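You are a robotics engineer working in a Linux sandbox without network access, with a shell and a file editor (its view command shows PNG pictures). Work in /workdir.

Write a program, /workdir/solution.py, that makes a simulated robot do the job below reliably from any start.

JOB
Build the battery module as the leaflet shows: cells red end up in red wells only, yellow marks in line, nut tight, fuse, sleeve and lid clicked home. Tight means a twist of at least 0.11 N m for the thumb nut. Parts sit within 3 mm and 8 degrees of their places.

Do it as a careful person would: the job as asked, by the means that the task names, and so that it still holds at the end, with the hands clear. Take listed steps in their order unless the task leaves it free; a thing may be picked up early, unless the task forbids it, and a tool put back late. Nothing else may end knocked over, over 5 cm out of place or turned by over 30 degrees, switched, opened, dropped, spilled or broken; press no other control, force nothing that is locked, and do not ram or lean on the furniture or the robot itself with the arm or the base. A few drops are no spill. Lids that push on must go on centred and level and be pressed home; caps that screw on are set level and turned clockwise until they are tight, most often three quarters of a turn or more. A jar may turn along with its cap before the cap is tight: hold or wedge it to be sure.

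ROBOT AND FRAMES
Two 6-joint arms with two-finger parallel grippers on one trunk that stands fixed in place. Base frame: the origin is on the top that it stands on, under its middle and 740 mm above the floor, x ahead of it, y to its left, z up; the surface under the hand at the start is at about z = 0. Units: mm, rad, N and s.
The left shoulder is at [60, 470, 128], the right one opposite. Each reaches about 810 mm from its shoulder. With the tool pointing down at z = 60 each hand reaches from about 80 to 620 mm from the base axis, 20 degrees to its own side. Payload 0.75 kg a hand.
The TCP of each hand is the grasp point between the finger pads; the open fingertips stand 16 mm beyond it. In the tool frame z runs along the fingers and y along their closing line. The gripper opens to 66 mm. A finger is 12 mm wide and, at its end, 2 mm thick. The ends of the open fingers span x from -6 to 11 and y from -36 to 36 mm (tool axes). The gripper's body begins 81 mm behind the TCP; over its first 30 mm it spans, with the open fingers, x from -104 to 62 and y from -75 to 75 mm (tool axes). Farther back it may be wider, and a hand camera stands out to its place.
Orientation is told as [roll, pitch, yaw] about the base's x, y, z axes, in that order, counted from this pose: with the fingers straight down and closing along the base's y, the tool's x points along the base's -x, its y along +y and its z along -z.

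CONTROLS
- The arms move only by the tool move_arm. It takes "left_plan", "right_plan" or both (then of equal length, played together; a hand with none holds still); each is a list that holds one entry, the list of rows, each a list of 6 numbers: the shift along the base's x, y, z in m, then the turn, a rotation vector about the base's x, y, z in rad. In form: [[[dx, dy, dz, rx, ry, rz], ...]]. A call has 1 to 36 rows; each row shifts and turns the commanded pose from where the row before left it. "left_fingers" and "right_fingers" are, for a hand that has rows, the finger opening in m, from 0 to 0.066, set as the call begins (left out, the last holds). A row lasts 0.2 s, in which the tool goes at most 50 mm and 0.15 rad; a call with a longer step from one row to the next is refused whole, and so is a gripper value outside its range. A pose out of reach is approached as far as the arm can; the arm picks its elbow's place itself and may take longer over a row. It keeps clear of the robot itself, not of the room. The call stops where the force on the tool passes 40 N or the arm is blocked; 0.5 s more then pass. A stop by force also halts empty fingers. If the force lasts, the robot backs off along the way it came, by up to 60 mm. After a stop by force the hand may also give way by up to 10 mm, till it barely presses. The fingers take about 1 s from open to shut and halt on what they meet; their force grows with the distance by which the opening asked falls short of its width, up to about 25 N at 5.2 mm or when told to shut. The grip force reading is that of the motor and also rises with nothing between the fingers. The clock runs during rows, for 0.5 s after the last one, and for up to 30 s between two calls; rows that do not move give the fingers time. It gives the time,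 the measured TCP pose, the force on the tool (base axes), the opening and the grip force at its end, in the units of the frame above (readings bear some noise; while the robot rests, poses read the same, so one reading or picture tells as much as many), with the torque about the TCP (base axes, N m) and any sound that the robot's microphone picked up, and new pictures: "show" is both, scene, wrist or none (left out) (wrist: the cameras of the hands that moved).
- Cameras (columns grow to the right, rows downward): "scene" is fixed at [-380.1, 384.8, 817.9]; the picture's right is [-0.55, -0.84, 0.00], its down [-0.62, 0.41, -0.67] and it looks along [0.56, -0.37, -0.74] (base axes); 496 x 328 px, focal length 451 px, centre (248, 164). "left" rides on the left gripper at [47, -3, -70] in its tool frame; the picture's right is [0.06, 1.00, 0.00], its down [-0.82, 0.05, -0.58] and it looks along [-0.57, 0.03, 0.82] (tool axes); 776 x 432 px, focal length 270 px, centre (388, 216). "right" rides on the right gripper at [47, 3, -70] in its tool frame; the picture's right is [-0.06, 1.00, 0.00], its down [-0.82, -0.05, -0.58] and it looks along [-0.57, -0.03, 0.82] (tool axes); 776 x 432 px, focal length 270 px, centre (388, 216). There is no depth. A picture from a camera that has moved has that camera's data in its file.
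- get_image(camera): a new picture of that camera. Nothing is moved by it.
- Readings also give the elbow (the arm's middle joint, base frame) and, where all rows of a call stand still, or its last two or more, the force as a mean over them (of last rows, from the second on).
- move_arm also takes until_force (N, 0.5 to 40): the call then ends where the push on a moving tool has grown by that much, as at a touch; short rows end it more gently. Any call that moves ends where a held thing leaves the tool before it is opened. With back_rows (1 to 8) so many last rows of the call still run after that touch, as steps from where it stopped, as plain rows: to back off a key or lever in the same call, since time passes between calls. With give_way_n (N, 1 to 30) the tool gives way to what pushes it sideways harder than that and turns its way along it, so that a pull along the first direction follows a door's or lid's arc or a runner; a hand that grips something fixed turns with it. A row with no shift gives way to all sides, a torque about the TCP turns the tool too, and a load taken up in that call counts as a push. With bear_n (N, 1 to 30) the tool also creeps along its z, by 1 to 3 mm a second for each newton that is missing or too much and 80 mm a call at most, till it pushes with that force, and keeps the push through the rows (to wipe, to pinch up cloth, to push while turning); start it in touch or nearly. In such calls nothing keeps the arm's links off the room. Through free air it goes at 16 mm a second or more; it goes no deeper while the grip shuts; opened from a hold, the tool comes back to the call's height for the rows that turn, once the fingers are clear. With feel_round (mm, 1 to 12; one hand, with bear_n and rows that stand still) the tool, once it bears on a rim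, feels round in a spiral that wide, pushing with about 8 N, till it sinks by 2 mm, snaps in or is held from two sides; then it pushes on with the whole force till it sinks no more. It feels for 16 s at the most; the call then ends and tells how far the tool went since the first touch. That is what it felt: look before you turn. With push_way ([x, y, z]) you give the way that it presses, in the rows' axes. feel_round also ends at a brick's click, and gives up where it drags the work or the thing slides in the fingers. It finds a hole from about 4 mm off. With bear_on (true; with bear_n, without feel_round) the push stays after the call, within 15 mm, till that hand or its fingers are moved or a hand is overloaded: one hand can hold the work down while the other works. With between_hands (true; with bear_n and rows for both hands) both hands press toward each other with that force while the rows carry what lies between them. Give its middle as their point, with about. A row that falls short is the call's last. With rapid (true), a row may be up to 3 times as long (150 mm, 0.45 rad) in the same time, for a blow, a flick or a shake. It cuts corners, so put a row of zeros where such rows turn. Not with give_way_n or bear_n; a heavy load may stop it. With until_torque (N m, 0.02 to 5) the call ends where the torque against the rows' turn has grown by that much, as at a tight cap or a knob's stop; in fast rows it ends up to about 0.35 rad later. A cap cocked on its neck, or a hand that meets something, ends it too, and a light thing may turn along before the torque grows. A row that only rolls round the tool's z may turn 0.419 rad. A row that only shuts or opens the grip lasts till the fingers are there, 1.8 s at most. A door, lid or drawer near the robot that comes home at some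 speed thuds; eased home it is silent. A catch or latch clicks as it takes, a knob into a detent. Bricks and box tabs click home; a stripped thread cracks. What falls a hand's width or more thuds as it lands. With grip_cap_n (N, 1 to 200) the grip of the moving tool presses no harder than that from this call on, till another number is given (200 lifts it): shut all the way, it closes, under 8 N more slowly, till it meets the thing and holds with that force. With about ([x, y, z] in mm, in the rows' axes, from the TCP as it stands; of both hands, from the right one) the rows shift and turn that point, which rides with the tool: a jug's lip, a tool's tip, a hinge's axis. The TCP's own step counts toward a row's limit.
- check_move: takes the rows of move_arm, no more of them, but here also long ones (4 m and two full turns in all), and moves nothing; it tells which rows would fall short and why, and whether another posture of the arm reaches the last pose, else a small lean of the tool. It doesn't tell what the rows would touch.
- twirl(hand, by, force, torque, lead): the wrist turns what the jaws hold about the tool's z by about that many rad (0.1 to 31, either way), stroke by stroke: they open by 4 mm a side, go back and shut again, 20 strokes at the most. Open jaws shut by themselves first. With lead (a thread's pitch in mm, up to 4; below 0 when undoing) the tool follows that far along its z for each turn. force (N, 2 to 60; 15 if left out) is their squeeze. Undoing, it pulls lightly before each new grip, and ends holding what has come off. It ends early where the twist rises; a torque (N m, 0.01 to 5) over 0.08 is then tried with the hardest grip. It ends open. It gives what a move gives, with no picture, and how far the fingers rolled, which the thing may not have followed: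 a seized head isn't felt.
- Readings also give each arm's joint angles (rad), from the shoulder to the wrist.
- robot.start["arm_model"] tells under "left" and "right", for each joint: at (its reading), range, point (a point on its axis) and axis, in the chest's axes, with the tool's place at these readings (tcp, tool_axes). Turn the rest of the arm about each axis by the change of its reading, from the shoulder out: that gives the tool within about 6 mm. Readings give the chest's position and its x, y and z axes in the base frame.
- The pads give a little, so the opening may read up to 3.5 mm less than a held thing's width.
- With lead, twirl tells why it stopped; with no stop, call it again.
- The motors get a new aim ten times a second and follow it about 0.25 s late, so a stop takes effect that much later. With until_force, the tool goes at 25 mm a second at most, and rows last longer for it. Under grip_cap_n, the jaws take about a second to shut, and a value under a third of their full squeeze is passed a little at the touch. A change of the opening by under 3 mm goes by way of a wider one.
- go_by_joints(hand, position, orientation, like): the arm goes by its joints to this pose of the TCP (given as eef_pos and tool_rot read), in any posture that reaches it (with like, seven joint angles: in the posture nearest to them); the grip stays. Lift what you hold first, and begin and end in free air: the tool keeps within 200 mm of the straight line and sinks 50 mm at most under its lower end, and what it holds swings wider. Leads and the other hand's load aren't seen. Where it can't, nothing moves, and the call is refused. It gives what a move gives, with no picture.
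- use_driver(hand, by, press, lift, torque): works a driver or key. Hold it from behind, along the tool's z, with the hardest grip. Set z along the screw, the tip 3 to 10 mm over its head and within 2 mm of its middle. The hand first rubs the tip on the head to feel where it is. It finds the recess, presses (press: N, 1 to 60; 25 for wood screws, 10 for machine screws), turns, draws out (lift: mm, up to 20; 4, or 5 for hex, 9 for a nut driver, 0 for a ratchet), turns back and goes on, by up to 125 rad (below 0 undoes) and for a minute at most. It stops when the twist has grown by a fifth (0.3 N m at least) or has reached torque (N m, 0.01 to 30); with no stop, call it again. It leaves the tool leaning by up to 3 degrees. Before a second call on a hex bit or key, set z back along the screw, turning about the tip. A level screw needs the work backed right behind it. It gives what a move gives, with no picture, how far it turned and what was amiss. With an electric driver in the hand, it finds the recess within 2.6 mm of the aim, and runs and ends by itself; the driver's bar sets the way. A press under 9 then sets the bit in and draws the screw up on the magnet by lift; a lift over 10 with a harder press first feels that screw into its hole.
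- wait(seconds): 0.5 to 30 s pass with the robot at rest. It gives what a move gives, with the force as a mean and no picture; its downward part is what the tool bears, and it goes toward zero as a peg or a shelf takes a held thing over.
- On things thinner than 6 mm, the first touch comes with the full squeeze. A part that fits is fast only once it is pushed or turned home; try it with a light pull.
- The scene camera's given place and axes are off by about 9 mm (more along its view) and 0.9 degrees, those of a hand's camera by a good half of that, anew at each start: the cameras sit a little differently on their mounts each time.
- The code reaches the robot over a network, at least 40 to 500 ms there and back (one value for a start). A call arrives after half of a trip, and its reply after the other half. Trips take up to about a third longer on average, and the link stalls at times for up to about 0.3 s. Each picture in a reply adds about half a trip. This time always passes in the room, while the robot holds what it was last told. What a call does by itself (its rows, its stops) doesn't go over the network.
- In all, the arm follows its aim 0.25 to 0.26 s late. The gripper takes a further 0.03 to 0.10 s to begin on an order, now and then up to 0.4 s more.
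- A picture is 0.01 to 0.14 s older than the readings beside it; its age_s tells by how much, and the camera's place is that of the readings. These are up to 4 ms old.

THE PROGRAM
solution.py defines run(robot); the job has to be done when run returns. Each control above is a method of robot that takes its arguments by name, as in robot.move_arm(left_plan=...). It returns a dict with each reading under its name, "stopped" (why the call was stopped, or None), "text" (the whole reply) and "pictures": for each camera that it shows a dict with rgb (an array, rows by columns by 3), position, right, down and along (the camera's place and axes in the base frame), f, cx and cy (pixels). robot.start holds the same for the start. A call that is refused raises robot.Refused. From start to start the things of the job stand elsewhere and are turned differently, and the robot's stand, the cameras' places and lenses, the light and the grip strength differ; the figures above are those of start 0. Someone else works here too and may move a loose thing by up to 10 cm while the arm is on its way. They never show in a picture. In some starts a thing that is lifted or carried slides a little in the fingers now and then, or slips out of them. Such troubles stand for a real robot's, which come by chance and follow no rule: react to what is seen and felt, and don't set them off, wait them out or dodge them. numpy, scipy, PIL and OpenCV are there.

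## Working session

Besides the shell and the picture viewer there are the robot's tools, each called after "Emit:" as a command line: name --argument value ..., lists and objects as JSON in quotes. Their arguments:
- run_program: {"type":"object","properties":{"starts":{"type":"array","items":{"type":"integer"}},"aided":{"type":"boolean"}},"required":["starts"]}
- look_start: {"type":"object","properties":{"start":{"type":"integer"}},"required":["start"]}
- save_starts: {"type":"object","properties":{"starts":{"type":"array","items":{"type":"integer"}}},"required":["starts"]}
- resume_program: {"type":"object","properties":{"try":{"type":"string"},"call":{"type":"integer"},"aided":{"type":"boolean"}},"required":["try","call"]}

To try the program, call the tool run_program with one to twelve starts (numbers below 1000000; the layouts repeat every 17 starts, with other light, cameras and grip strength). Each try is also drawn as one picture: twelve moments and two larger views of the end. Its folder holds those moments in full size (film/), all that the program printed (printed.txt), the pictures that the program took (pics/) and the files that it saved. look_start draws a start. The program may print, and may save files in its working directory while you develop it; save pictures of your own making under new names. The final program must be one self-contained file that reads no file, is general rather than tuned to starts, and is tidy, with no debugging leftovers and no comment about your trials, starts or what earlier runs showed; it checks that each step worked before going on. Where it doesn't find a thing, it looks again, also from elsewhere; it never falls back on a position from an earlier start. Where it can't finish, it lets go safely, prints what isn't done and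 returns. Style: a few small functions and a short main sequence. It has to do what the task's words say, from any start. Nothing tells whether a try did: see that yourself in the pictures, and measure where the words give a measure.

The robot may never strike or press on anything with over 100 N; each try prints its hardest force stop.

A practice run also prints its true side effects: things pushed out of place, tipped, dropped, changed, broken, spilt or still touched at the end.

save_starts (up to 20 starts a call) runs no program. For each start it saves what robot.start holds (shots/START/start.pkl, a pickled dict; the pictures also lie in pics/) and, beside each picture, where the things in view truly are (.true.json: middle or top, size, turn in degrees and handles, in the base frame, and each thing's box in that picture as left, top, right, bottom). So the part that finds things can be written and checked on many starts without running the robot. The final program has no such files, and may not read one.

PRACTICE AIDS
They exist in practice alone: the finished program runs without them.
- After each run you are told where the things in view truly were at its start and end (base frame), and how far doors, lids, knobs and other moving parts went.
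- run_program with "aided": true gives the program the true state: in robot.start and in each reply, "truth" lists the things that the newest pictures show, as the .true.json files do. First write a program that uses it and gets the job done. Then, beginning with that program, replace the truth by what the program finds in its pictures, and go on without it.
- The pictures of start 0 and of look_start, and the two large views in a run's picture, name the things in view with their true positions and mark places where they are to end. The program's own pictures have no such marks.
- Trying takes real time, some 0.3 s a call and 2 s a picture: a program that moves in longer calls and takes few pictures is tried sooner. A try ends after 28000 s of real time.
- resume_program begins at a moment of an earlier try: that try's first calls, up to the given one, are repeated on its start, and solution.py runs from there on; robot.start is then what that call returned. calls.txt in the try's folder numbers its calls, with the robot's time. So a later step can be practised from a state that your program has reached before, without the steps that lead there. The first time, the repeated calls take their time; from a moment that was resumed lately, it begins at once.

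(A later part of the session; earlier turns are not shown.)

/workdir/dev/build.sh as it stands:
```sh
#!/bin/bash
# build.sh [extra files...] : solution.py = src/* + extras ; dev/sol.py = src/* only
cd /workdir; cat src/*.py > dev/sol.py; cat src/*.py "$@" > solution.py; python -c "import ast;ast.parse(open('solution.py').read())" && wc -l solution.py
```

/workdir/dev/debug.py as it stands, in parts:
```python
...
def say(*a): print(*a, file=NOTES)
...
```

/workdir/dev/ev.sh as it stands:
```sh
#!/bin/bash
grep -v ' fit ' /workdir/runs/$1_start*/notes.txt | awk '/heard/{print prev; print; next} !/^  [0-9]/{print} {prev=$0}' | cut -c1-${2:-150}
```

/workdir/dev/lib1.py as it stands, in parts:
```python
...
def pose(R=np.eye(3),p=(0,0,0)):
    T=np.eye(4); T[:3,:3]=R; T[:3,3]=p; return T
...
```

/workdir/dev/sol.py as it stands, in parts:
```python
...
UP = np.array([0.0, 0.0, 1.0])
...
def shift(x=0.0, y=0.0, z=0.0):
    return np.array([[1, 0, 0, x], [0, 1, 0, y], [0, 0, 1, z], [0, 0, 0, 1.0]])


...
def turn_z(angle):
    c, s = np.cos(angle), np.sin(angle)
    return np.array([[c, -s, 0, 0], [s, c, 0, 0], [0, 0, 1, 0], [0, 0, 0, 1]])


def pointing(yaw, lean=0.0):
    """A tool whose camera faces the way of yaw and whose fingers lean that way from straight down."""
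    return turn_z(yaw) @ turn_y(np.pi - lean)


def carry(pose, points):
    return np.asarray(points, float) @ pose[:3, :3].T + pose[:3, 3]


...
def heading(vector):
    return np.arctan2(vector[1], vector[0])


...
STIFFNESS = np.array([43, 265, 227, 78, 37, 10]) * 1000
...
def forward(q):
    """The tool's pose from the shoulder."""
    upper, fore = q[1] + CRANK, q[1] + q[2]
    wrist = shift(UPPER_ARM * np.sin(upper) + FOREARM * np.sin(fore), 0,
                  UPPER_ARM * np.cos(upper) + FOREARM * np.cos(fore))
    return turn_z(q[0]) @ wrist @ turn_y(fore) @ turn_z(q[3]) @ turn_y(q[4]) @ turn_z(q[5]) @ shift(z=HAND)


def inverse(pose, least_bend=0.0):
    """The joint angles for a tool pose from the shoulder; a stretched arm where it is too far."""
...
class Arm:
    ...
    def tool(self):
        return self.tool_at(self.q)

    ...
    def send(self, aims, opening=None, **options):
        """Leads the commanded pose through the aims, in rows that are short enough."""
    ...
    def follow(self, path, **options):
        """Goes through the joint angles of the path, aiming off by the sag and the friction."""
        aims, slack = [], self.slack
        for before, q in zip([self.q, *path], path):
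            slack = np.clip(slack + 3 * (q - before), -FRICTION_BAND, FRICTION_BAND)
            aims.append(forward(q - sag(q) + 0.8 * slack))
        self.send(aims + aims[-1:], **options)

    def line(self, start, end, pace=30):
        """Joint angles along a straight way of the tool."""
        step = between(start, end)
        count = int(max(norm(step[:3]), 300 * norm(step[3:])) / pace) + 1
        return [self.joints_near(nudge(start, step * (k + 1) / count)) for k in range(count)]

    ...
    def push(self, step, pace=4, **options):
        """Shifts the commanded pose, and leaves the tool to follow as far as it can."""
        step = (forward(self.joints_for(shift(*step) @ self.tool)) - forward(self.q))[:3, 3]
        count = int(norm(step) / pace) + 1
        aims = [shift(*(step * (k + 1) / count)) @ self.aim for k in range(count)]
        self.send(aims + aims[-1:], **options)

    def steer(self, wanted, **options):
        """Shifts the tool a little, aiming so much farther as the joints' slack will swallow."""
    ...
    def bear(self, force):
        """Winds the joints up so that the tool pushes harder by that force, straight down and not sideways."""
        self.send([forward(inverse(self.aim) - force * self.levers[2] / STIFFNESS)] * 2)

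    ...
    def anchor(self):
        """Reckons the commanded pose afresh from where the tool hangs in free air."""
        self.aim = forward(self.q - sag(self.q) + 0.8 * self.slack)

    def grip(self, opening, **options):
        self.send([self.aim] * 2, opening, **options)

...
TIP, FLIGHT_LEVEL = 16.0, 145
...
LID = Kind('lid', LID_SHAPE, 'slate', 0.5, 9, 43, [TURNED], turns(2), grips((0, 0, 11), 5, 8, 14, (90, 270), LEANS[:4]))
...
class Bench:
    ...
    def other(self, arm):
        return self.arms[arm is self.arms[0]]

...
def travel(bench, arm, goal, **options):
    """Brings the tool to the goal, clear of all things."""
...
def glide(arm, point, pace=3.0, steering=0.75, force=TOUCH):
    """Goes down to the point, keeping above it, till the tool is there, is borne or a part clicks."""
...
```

```bash
cd /workdir && cat > tmp/exp.py <<'E'
def press_lid(arm, lid):
    def tr(text):
        r = arm.robot.get_image(camera='scene'); say(text, [(t['centre'], t['tilt'], t['foot_top_z']) for t in r['truth'] if t['name'] in ('module sleeve', 'module foot', 'module lid')], r.get('heard'))
    arm.grip(0)
    bar = carry(lid.pose, 15 * UP) - arm.tool[:3, :3] @ [3, 0, TIP]
    glide(arm, bar + 10 * UP, 8)
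    glide(arm, bar + 2 * UP, 2.5)
    for k in range(5): arm.bear(2)
    tr('borne')
    def force(f): arm.send([forward(inverse(arm.aim) + np.array(f) @ arm.levers / STIFFNESS)] * 2)
    for way in ([0, -1, 0], [0, 1, 0], [-1, 0, 0], [1, 0, 0]):
        for k in range(4): force(2 * np.array(way))
        tr(f'pushed {way}')
        force(-8 * np.array(way))
    c = arm.clicks
    for k in range(40):
        if arm.clicks == c: arm.bear(0.5)
    tr('pressed')
    arm.steer(40 * UP, pace=8); tr('end')
    return True
E
dev/build.sh dev/debug.py tmp/resume.py tmp/exp.py
```

```text
1759 solution.py
```

Emit:
resume_program --try "028_start55" --call 713 --aided true

```text
start 55: the program ran to its end; ended at 1232 s after 101 calls; force stops 0; side effects: none; picture: runs/038_start55/film.png
truly, at the start (base frame, mm): battery cell middle [114.0, 324.0, 35.0], turned 66.0 degrees; battery cell middle [345.0, 283.0, 43.0], turned -110.0 degrees; battery cell middle [411.0, 312.0, 43.0], turned -110.0 degrees; battery cell middle [328.0, 236.0, 43.0], turned -110.0 degrees; battery cell middle [377.0, 218.0, 43.0], turned -110.0 degrees; battery cell middle [178.0, 83.0, 35.0], turned 96.0 degrees; battery cell middle [394.0, 265.0, 43.0], turned -110.0 degrees; link plate middle [248.0, -146.0, 25.0], turned -2.0 degrees; contact pillar middle [368.0, -396.0, 8.0], turned 122.0 degrees; control board middle [486.0, -256.0, 23.0], turned -48.0 degrees; thumb nut middle [163.0, 12.0, 10.0], turned -96.0 degrees; module sleeve middle [407.0, -108.0, 68.0], turned -7.0 degrees; module lid middle [494.0, -255.0, 8.0], turned -146.0 degrees; module foot middle [281.0, 0.0, 31.0], turned -90.0 degrees; cell board middle [361.0, 250.0, 11.0], turned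 -110.0 degrees; parts board middle [260.0, -295.0, 8.0], turned -90.0 degrees
truly, at the end (base frame, mm): link plate middle [285.0, -1.0, 110.0], turned -90.0 degrees; control board middle [285.0, -1.0, 122.0], turned -92.0 degrees; thumb nut middle [285.0, -1.0, 133.0], turned -133.0 degrees; pink fuse middle [284.0, -28.0, 135.0], turned -94.0 degrees; module sleeve middle [285.0, 0.0, 94.0], turned -88.0 degrees; module lid middle [285.0, 0.0, 162.0], turned -81.0 degrees; parts board middle [260.0, -295.0, 8.0], turned -90.0 degrees; cell board middle [358.0, 252.0, 11.0], turned -109.0 degrees; ring binder middle [660.0, -600.0, 159.0], turned -88.0 degrees; pencil middle [693.0, -444.0, 89.0], turned -29.0 degrees; pen middle [696.0, -475.0, 75.0], turned 29.0 degrees
```

```bash
cd /workdir && grep -v ' fit ' runs/038_start55/notes.txt | awk '/^borne/{p=1} p' | sed 's/\.0\b//g' | cut -c1-130
```

```text
borne [([285, -1, 93], 0, [25, 160]), ([284, -1, 162], 0, [154, 170]), ([281, -1, 31], 0, [8, 53])] None
  43 r force      [290.7  -0.1 185.6   0.6 -13.4  91.1] F [ 4.5 10.9  9.7] w 0  
  44 r force      [290.7  -3.3 186.1   0.9 -12.9  91. ] F [0.6 7.8 7.2] w 0  
  45 r force      [292.5  -6.6 186.8   1.3 -12.6  90.6] F [-0.1  9.3  9.5] w 0  
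  46 r force      [294.1  -9.  187.4   1.7 -12.3  90.2] F [ 0.7  9.5 10.6] w 0  
pushed [0, -1, 0] [([286, -6, 95], 4, [24, 166]), ([287, -11, 164], 4, [153, 175]), ([281, -1, 33], 4, [7, 59])] None
  48 r force      [291.7  -3.9 185.9   1.2 -13.   90.8] F [1.5 0.5 7.6] w 0  
  49 r force      [291.9  -2.5 185.8   0.7 -13.1  91. ] F [ 1.7 -3.   8.2] w 0  
  50 r force      [290.9   0.1 186.8   0.4 -13.7  91.1] F [ 4.  -1.   8.6] w 0  
  51 r force      [289.8   1.6 187.3   0.3 -13.9  91.3] F [ -2.3 -12.5   4.1] w 0  
  52 r force      [271.5  14.4 185.    0.2 -14.9  93.4] F [-0.1 -1.3  2.8] w 0  
pushed [0, 1, 0] [([285, 0, 93], 0, [25, 160]), ([286, -1, 162], 0, [154, 169]), ([281, 0, 31], 0, [8, 53])] None
  54 r force      [285.7  -0.2 179.3   1.2 -12.7  91.4] F [2.7 6.2 4.4] w 0  
  55 r force      [277.8   1.  178.2   1.7 -12.1  92.2] F [ 0.9 -0.1  1.5] w 0  
  56 r force      [266.3   5.2 177.8   2.1 -12.   93.2] F [0.9 0.8 1.7] w 0  
  57 r force      [261.5   5.4 177.5   2.2 -11.5  93.8] F [ 1.2 -0.7  1.6] w 0  
  58 r force      [249.2  10.  177.3   2.2 -11.4  95.3] F [2.7 2.5 3.5] w 0  
pushed [-1, 0, 0] [([278, 2, 96], 5, [24, 168]), ([271, 5, 165], 6, [152, 178]), ([279, 0, 34], 5, [6, 61])] None
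  60 r force      [283.7  -1.3 176.2   1.7 -12.1  91.5] F [-3.3 -3.7 -1.2] w 0  
  61 r force      [284.7  -1.7 176.2   1.7 -12.1  91.3] F [-5.5 -3.1 -0.5] w 0  
  62 r force      [292.9  -3.6 178.1   1.5 -12.6  90.4] F [-6.9 -1.5  1.9] w 0  
  63 r force      [306.9  -9.7 180.    0.8 -13.   89. ] F [-2.6  2.1  5.4] w 0  
  64 r force      [325.6 -19.5 179.9   0.4 -12.8  87. ] F [-5.3 -5.7 -0.5] w 0  
pushed [1, 0, 0] [([306, -10, 101], 17, [20, 182]), ([325, -19, 167], 17, [143, 191]), ([286, -3, 42], 17, [3, 81])] None
  66 r force      [286.1  -4.2 178.    1.7 -11.6  91.3] F [ -8.2 -11.4  -3.1] w 0  
  67 r bear       [286.2  -4.1 178.    1.7 -11.6  91.3] F [-3.7 -6.2 -0.1] w 0  
  68 r bear       [286.6  -3.6 178.1   1.5 -11.8  91.3] F [1.4 0.9 4.4] w 0  
  69 r bear       [286.8  -3.1 178.1   1.5 -11.9  91.3] F [1.7 4.9 6.9] w 0  
  70 r bear       [286.3  -3.5 177.9   1.6 -11.8  91.2] F [-4.5 -6.5  0.3] w 0  
  71 r bear       [286.3  -3.5 177.8   1.7 -11.8  91.2] F [-1.9 -3.9  3.1] w 0  
  72 r bear       [285.8  -3.  176.7   1.9 -11.9  91.2] F [1.4 3.2 3.8] w 0  
  73 r bear       [285.6  -3.6 176.2   1.9 -11.7  91.2] F [-4.  -6.8  0. ] w 0  
  74 r bear       [285.7  -3.6 176.1   1.9 -11.7  91.2] F [-4.7 -6.8  1.2] w 0  
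  75 r bear       [285.7  -3.5 176.    1.8 -11.7  91.2] F [-0.3  1.4  4.7] w 0  
  76 r bear       [285.6  -3.2 175.    1.9 -11.7  91.2] F [1.1 4.2 6.6] w 0  
  77 r bear       [285.1  -3.1 173.9   1.8 -11.8  91.2] F [2.  6.  8.3] w 0  
  78 r bear       [285.   -3.2 173.7   1.9 -11.7  91.2] F [-1.3  0.3  4.4] w 0  
  79 r bear       [284.4  -3.6 173.6   2.1 -11.5  91.2] F [-5.1 -6.9  2.3] w 0  
  80 r bear       [284.5  -3.7 173.6   2.1 -11.5  91.2] F [-2.8 -1.7  4.9] w 0  
  81 r bear       [284.5  -3.6 173.6   2.1 -11.5  91.2] F [-2.  -1.4  5.2] w 0  
  82 r bear       [284.5  -3.8 173.6   2.2 -11.3  91.2] F [-5.4 -9.3  2.5] w 0  
  83 r bear       [284.6  -3.8 173.6   2.2 -11.3  91.2] F [-3.7 -4.   5.2] w 0  
  84 r bear       [284.6  -3.8 173.5   2.2 -11.3  91.2] F [0.3 1.  8.6] w 0  
  85 r bear       [284.8  -3.5 173.4   2.1 -11.4  91.2] F [ 1.5  5.5 12. ] w 0  
  86 r bear       [284.8  -3.4 173.3   2.1 -11.4  91.2] F [ 2.4  7.7 11.9] w 0  
  87 r bear       [284.5  -3.7 173.4   2.2 -11.4  91.2] F [-5.2 -6.9  4.3] w 0  
  88 r bear       [284.6  -3.8 173.4   2.2 -11.4  91.2] F [-2.9 -0.6  8.7] w 0  
  89 r bear       [284.7  -3.6 173.3   2.2 -11.4  91.2] F [ 1.   6.5 13.1] w 0  
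  90 r bear       [284.7  -3.4 173.2   2.2 -11.4  91.2] F [ 1.6  6.6 14.1] w 0  
  91 r bear       [284.7  -3.6 173.2   2.2 -11.4  91.2] F [-3.5 -4.5  9.2] w 0  
  92 r bear       [284.7  -3.7 173.2   2.2 -11.4  91.2] F [ 0.1  1.1 11.3] w 0  
  93 r bear       [284.5  -4.1 173.2   2.2 -11.2  91.2] F [-4.5 -6.2  7.9] w 0  
  94 r bear       [284.5  -4.  173.1   2.2 -11.2  91.2] F [-4.6 -5.8  8.6] w 0  
  95 r bear       [284.6  -4.  173.1   2.2 -11.2  91.2] F [ 0.9  3.6 13.1] w 0  
  96 r bear       [284.7  -3.7 172.9   2.2 -11.2  91.2] F [ 2.9  5.5 14.3] w 0  
  97 r bear       [284.3  -3.7 172.1   2.3 -11.3  91.2] F [ 1.5  6.7 16.8] w 0  {'heard': 'snap'}
pressed [([286, 0, 93], 0, [25, 160]), ([286, 0, 161], 0, [153, 168]), ([281, 0, 30], 0, [8, 53])] None
  99 r press_lid  [284.8  -6.8 196.6   3.3  -8.4  91.4] F [ -8.2 -13.5  -5.8] w 0  {'heard': 'pop'}
end [([285, 0, 94], 0, [26, 161]), ([285, 0, 162], 0, [154, 169]), ([281, 0, 31], 0, [8, 53])] None
truth [([285, 0, 162], -89, 0, [154, 169])]
  101 r travel     [ 300.2 -451.6  248.3    0.2  -16.9   -0.1] F [4.1 0.1 4. ] w 0  
peak MB 178 cpu 5
```

```bash
cd /workdir && cat > tmp/exp.py <<'E'
_do3 = do_step
def do_step(bench, step):
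    _do3(bench, step)
    if step.kind is not LID: return
    arm = bench.arms[1]; lid = bench.built[-1]
    def tr(text):
        r = arm.robot.get_image(camera='scene'); say(text, [(t['centre'], t['yaw'], t['tilt'], t['foot_top_z']) for t in r['truth'] if t['name'] in ('module sleeve', 'module foot', 'module lid')], r.get('heard'))
    def force(f): arm.send([forward(inverse(arm.aim) + np.array(f) @ arm.levers / STIFFNESS)] * 2)
    tr('after')
    at = lambda gap: shift(*lid.pose[:2, 3], 72) @ turn_z(np.pi / 2) @ shift(-43 - gap) @ pointing(0, 0.95) @ shift(-3, 0, -TIP)
    travel(bench, arm, at(25), opening=0); arm.anchor(); arm.follow(arm.line(arm.tool, at(3), 6))
    c = arm.clicks
    for k in range(14):
        force([0, 1.5, -0.9 * (k > 2)])
        if arm.clicks > c or arm.tool[2, 3] < 60: break
    tr('pressed')
    arm.follow(arm.line(arm.tool, at(25), 6)); tr('end')
E
dev/build.sh dev/debug.py tmp/resume.py tmp/exp.py
```

```text
1756 solution.py
```

Emit:
resume_program --try "028_start55" --call 713 --aided true

```text
start 55: the program ran to its end; ended at 1209 s after 69 calls; force stops 0; side effects: none; picture: runs/039_start55/film.png
truly, at the start (base frame, mm): battery cell middle [114.0, 324.0, 35.0], turned 66.0 degrees; battery cell middle [345.0, 283.0, 43.0], turned -110.0 degrees; battery cell middle [411.0, 312.0, 43.0], turned -110.0 degrees; battery cell middle [328.0, 236.0, 43.0], turned -110.0 degrees; battery cell middle [377.0, 218.0, 43.0], turned -110.0 degrees; battery cell middle [178.0, 83.0, 35.0], turned 96.0 degrees; battery cell middle [394.0, 265.0, 43.0], turned -110.0 degrees; link plate middle [248.0, -146.0, 25.0], turned -2.0 degrees; contact pillar middle [368.0, -396.0, 8.0], turned 122.0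 degrees; control board middle [486.0, -256.0, 23.0], turned -48.0 degrees; thumb nut middle [163.0, 12.0, 10.0], turned -96.0 degrees; module sleeve middle [407.0, -108.0, 68.0], turned -7.0 degrees; module lid middle [494.0, -255.0, 8.0], turned -146.0 degrees; module foot middle [281.0, 0.0, 31.0], turned -90.0 degrees; cell board middle [361.0, 250.0, 11.0], turned -110.0 degrees; parts board middle [260.0, -295.0, 8.0], turned -90.0 degrees
truly, at the end (base frame, mm): link plate middle [284.0, 2.0, 110.0], turned -90.0 degrees; control board middle [283.0, 2.0, 122.0], turned -92.0 degrees; thumb nut middle [284.0, 2.0, 133.0], turned -133.0 degrees; pink fuse middle [282.0, -25.0, 135.0], turned -95.0 degrees; module sleeve middle [284.0, 1.0, 94.0], turned -93.0 degrees; module lid middle [284.0, 1.0, 162.0], turned -94.0 degrees; parts board middle [260.0, -295.0, 8.0], turned -90.0 degrees; cell board middle [358.0, 252.0, 11.0], turned -109.0 degrees; ring binder middle [660.0, -600.0, 159.0], turned -88.0 degrees; pencil middle [693.0, -444.0, 89.0], turned -29.0 degrees; pen middle [696.0, -475.0, 75.0], turned 29.0 degrees
```

```bash
cd /workdir && grep -v ' fit ' runs/039_start55/notes.txt | awk '/heard/{p=1} p' | sed 's/\.0\b//g' | cut -c1-150
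```

```text
  45 r bear       [290.4  -0.7 184.8   0.5 -13.7  91.4] F [-0.4  1.8 13. ] w 0  {'heard': 'snap, pop'}
  46 r bear       [291.9   0.5 186.3   0.2 -14.1  91.3] F [1.4 4.3 0.4] w 0  
  47 r press_lid  [291.7  -1.5 229.5  -0.1 -14.4  92.1] F [ -6.9 -14.   -7.3] w 0  
truth [([285, 0, 162], -89, 0, [154, 169])]
after [([285, -1, 94], -88, 0, [26, 161]), ([285, -1, 162], -89, 0, [154, 169]), ([281, 0, 31], -90, 0, [8, 53])] None
  49 r travel     [291.2 -77.2  82.3  -0.1 -53.8  90.4] F [0.4 2.  4.4] w 0  
  50 r do_step    [291.8 -57.1  73.8   1.7 -53.6  88.1] F [-4.9 -6.1  1.2] w 0  
  51 r force      [289.5 -55.2  74.4   1.9 -53.6  88.1] F [-3.2 -5.3  1.6] w 0  
  52 r force      [289.1 -53.8  75.4   1.7 -54.   88.5] F [-1.8 -6.8  2.6] w 0  
  53 r force      [287.3 -53.2  75.9   1.8 -54.1  88.6] F [-4.3 -8.5  1.2] w 0  
  54 r force      [287.2 -52.9  75.8   1.7 -54.   88.8] F [ -1.5 -10.7   1.5] w 0  
  55 r force      [287.2 -52.7  75.8   1.6 -54.   88.8] F [ -1.8 -12.6   4.6] w 0  
  56 r force      [287.3 -52.3  76.1   1.4 -54.1  89. ] F [ -0.1 -12.7   5.1] w 0  
  57 r force      [287.1 -52.2  76.1   1.4 -54.1  89.2] F [ -2.4 -17.    5.1] w 0  
  58 r force      [287.1 -52.2  76.2   1.4 -54.1  89.1] F [  0.8 -18.1   7.1] w 0  
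  59 r force      [287.1 -52.   76.4   1.6 -54.2  88.9] F [  1.7 -17.4   9.1] w 0  
  60 r force      [287.2 -52.2  76.    1.6 -54.   88.9] F [  2.7 -22.    9.3] w 0  
  61 r force      [287.2 -52.1  76.1   1.6 -54.   88.9] F [  2.6 -23.8  10.2] w 0  
  62 r force      [287.2 -51.8  76.3   1.5 -54.3  88.8] F [  2. -27.  13.] w 0  
  63 r force      [286.9 -52.   76.4   1.8 -53.9  88.8] F [  2.8 -28.   12.1] w 0  
  64 r force      [286.9 -51.3  77.3   1.3 -54.1  89.1] F [  4.  -27.4  14. ] w 0  
pressed [([284, 5, 95], -91, 3, [24, 165]), ([283, 9, 163], -92, 3, [152, 173]), ([280, 1, 31], -90, 1, [8, 55])] None
  66 r do_step    [291.  -75.4  74.9   1.5 -53.7  88.5] F [ 5.8  7.3 -3.5] w 0  
end [([284, 1, 94], -93, 0, [26, 161]), ([284, 1, 162], -94, 0, [154, 169]), ([280, 0, 31], -90, 0, [8, 53])] None
  68 r travel     [ 300.4 -449.3  241.8    0.8  -16.7   -1. ] F [2.  1.7 3.2] w 0  
  69 r travel     [ 297.5 -451.5  244.4    0.1  -16.1   -0.5] F [-0.3 -0.3 -5.8] w 0  
peak MB 178 cpu 6
```

```bash
cd /workdir && cat > tmp/exp.py <<'E'
_do3 = do_step
def do_step(bench, step):
    _do3(bench, step)
    if step.kind is not LID: return
    arm = bench.arms[1]; lid = bench.built[-1]
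    def tr(text):
        r = arm.robot.get_image(camera='scene'); say(text, [(t['centre'], t['yaw'], t['tilt'], t['foot_top_z']) for t in r['truth'] if t['name'] in ('module sleeve', 'module foot', 'module lid')], r.get('heard'))
    def force(arm, f): arm.send([forward(inverse(arm.aim) + np.array(f) @ arm.levers / STIFFNESS)] * 2)
    tr('after')
    at = lambda arm, gap: shift(*lid.pose[:2, 3], 80) @ turn_z(-arm.side * np.pi / 2) @ shift(-43 - gap) @ pointing(0, 0.95) @ shift(-3, 0, -TIP)
    for arm in bench.arms:
        travel(bench, arm, at(arm, 25), opening=0); arm.anchor(); arm.follow(arm.line(arm.tool, at(arm, 8), 6))
        for k in range(3): arm.steer((at(arm, 2) - arm.tool)[:3, 3] * 0.7)
    c = sum(a.clicks for a in bench.arms)
    for k in range(12):
        for arm in bench.arms: force(arm, [0, -1.5 * arm.side, -1.0 * (k > 2)])
        if sum(a.clicks for a in bench.arms) > c or arm.tool[2, 3] < 68: break
    tr('pressed')
    for k in range(k + 1):
        for arm in bench.arms: force(arm, [0, 1.5 * arm.side, 0.75])
    for arm in bench.arms: arm.follow(arm.line(arm.tool, at(arm, 25), 6))
    tr('end')
E
dev/build.sh dev/debug.py tmp/resume.py tmp/exp.py
```

```text
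1761 solution.py
```

Emit:
resume_program --try "028_start55" --call 713 --aided true

```text
start 55: the program ran to its end; ended at 1249 s after 99 calls; force stops 0; side effects: none; picture: runs/040_start55/film.png
truly, at the start (base frame, mm): battery cell middle [114.0, 324.0, 35.0], turned 66.0 degrees; battery cell middle [345.0, 283.0, 43.0], turned -110.0 degrees; battery cell middle [411.0, 312.0, 43.0], turned -110.0 degrees; battery cell middle [328.0, 236.0, 43.0], turned -110.0 degrees; battery cell middle [377.0, 218.0, 43.0], turned -110.0 degrees; battery cell middle [178.0, 83.0, 35.0], turned 96.0 degrees; battery cell middle [394.0, 265.0, 43.0], turned -110.0 degrees; link plate middle [248.0, -146.0, 25.0], turned -2.0 degrees; contact pillar middle [368.0, -396.0, 8.0], turned 122.0 degrees; control board middle [486.0, -256.0, 23.0], turned -48.0 degrees; thumb nut middle [163.0, 12.0, 10.0], turned -96.0 degrees; module sleeve middle [407.0, -108.0, 68.0], turned -7.0 degrees; module lid middle [494.0, -255.0, 8.0], turned -146.0 degrees; module foot middle [281.0, 0.0, 31.0], turned -90.0 degrees; cell board middle [361.0, 250.0, 11.0], turned -110.0 degrees; parts board middle [260.0, -295.0, 8.0], turned -90.0 degrees
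truly, at the end (base frame, mm): link plate middle [287.0, 0.0, 110.0], turned -91.0 degrees; control board middle [287.0, 0.0, 122.0], turned -93.0 degrees; thumb nut middle [287.0, 0.0, 133.0], turned -134.0 degrees; pink fuse middle [285.0, -27.0, 135.0], turned -95.0 degrees; module sleeve middle [285.0, 0.0, 93.0], turned -94.0 degrees; module lid middle [285.0, 0.0, 161.0], turned -95.0 degrees; parts board middle [260.0, -295.0, 8.0], turned -90.0 degrees; cell board middle [358.0, 252.0, 11.0], turned -109.0 degrees; ring binder middle [660.0, -600.0, 159.0], turned -88.0 degrees; pencil middle [693.0, -444.0, 89.0], turned -29.0 degrees; pen middle [696.0, -475.0, 75.0], turned 29.0 degrees
```

```bash
cd /workdir && grep -v ' fit ' runs/040_start55/notes.txt | awk '/heard/{p=1} p' | sed 's/\.0\b//g' | grep -B10 -E '^pressed' | cut -c1-150; dev/ev.sh 040 | tail -5
```

```text
  65 l force      [296.8  62.5  91.6   0.5 -54.2 -89.6] F [-4.3 24.   6.9] w 0  
  66 r force      [293.1 -55.8  89.    2.6 -51.6  87.4] F [ -0.9 -17.3  -4.8] w 0  
  67 l force      [296.9  62.7  91.5   0.3 -54.  -89.2] F [-3.  27.7  9. ] w 0  
  68 r force      [292.6 -55.8  88.8   2.5 -51.5  87.6] F [  0.3 -20.5  -5.1] w 0  
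  69 l force      [296.5  62.9  91.    0.5 -53.9 -89.6] F [-3.6 30.5 11.3] w 0  
  70 r force      [291.7 -56.   88.4   2.1 -51.5  88.3] F [  1.5 -20.4  -2.1] w 0  
  71 l force      [296.1  63.4  90.2   0.  -53.7 -89.2] F [-2.  32.2  8.1] w 0  
  72 r force      [290.7 -55.4  88.3   2.4 -51.5  88.1] F [  0.8 -24.   -3.4] w 0  
  73 l force      [296.   63.4  90.    0.3 -53.7 -89.5] F [-1.  33.5 12. ] w 0  
  74 r force      [289.7 -55.8  86.9   2.7 -51.2  88. ] F [  0.2 -28.8  -4.4] w 0  {'heard': 'snap'}
pressed [([286, -1, 93], -94, 0, [25, 160]), ([286, -1, 161], -95, 0, [153, 168]), ([281, -1, 31], -91, 0, [8, 53])] None
  73 l force      [296.   63.4  90.    0.3 -53.7 -89.5] F [-1.  33.5 12. ] w 0.0  
  74 r force      [289.7 -55.8  86.9   2.7 -51.2  88. ] F [  0.2 -28.8  -4.4] w 0.0  {'heard': 'snap'}
pressed [([286.0, -1.0, 93.0], -94.0, 0, [25.0, 160.0]), ([286.0, -1.0, 161.0], -95.0, 0, [153.0, 168.0]), ([281.0, -1.0, 31.0], -91.0, 0, [8.0, 53.0]
end [([285.0, 0.0, 93.0], -94.0, 0, [25.0, 160.0]), ([285.0, 0.0, 161.0], -95.0, 0, [153.0, 168.0]), ([281.0, 0.0, 31.0], -90.0, 0, [8.0, 53.0])] None
peak MB 177 cpu 5
```

```bash
cd /workdir && cat > tmp/exp.py <<'E'
def press_lid(arm, lid):
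    bench = BENCH[0]; helper = bench.other(arm)
    def tr(text):
        r = arm.robot.get_image(camera='scene'); say(text, [(t['centre'], t['yaw'], t['tilt'], t['foot_top_z']) for t in r['truth'] if t['name'] in ('module sleeve', 'module foot', 'module lid')], r.get('heard'))
    def force(arm, f): arm.send([forward(inverse(arm.aim) + np.array(f) @ arm.levers / STIFFNESS)] * 2)
    arm.grip(0)
    bar = carry(lid.pose, 15 * UP) - arm.tool[:3, :3] @ [3, 0, TIP]
    glide(arm, bar + 10 * UP, 8)
    glide(arm, bar + 2 * UP, 2.5)
    c = arm.clicks; f = 0
    while arm.clicks == c and f < 26: arm.bear(2); f += 2
    tr('snapped')
    toward = heading((lid.pose - helper.shoulder)[:, 3]); way = turn_z(toward)[:3, 0]
    at = lambda gap: shift(*lid.pose[:2, 3], 62) @ turn_z(toward) @ shift(-43 - gap) @ pointing(0, 1.0) @ shift(2, 0, -TIP)
    travel(bench, helper, at(30), opening=0); helper.anchor(); helper.follow(helper.line(helper.tool, at(10), 6))
    c = helper.clicks
    for k in range(4): helper.steer((at(2) - helper.tool)[:3, 3] * 0.7)
    for k in range(14):
        if helper.clicks > c: break
        force(helper, 1.2 * way - 0.9 * UP * (k > 4))
    tr('pressed')
    helper.push(-30 * way); arm.bear(-f)
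    arm.steer(40 * UP, pace=8); tr('end')
    return True
E
dev/build.sh dev/debug.py tmp/resume.py tmp/exp.py
```

```text
1763 solution.py
```

Emit:
resume_program --try "028_start55" --call 713 --aided true

```text
start 55: the program ran to its end; ended at 1579 s after 401 calls; force stops 0; side effects: none; picture: runs/041_start55/film.png
truly, at the start (base frame, mm): battery cell middle [114.0, 324.0, 35.0], turned 66.0 degrees; battery cell middle [345.0, 283.0, 43.0], turned -110.0 degrees; battery cell middle [411.0, 312.0, 43.0], turned -110.0 degrees; battery cell middle [328.0, 236.0, 43.0], turned -110.0 degrees; battery cell middle [377.0, 218.0, 43.0], turned -110.0 degrees; battery cell middle [178.0, 83.0, 35.0], turned 96.0 degrees; battery cell middle [394.0, 265.0, 43.0], turned -110.0 degrees; link plate middle [248.0, -146.0, 25.0], turned -2.0 degrees; contact pillar middle [368.0, -396.0, 8.0], turned 122.0 degrees; control board middle [486.0, -256.0, 23.0], turned -48.0 degrees; thumb nut middle [163.0, 12.0, 10.0], turned -96.0 degrees; module sleeve middle [407.0, -108.0, 68.0], turned -7.0 degrees; module lid middle [494.0, -255.0, 8.0], turned -146.0 degrees; module foot middle [281.0, 0.0, 31.0], turned -90.0 degrees; cell board middle [361.0, 250.0, 11.0], turned -110.0 degrees; parts board middle [260.0, -295.0, 8.0], turned -90.0 degrees
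truly, at the end (base frame, mm): module sleeve middle [285.0, 0.0, 94.0], turned -89.0 degrees; module lid middle [285.0, 0.0, 162.0], turned -90.0 degrees; module foot middle [281.0, 0.0, 31.0], turned -90.0 degrees; cell board middle [358.0, 252.0, 11.0], turned -109.0 degrees; parts board middle [260.0, -295.0, 8.0], turned -90.0 degrees; leaflet middle [613.0, 155.0, 133.0], turned -95.0 degrees
call budget spent in step 14
```

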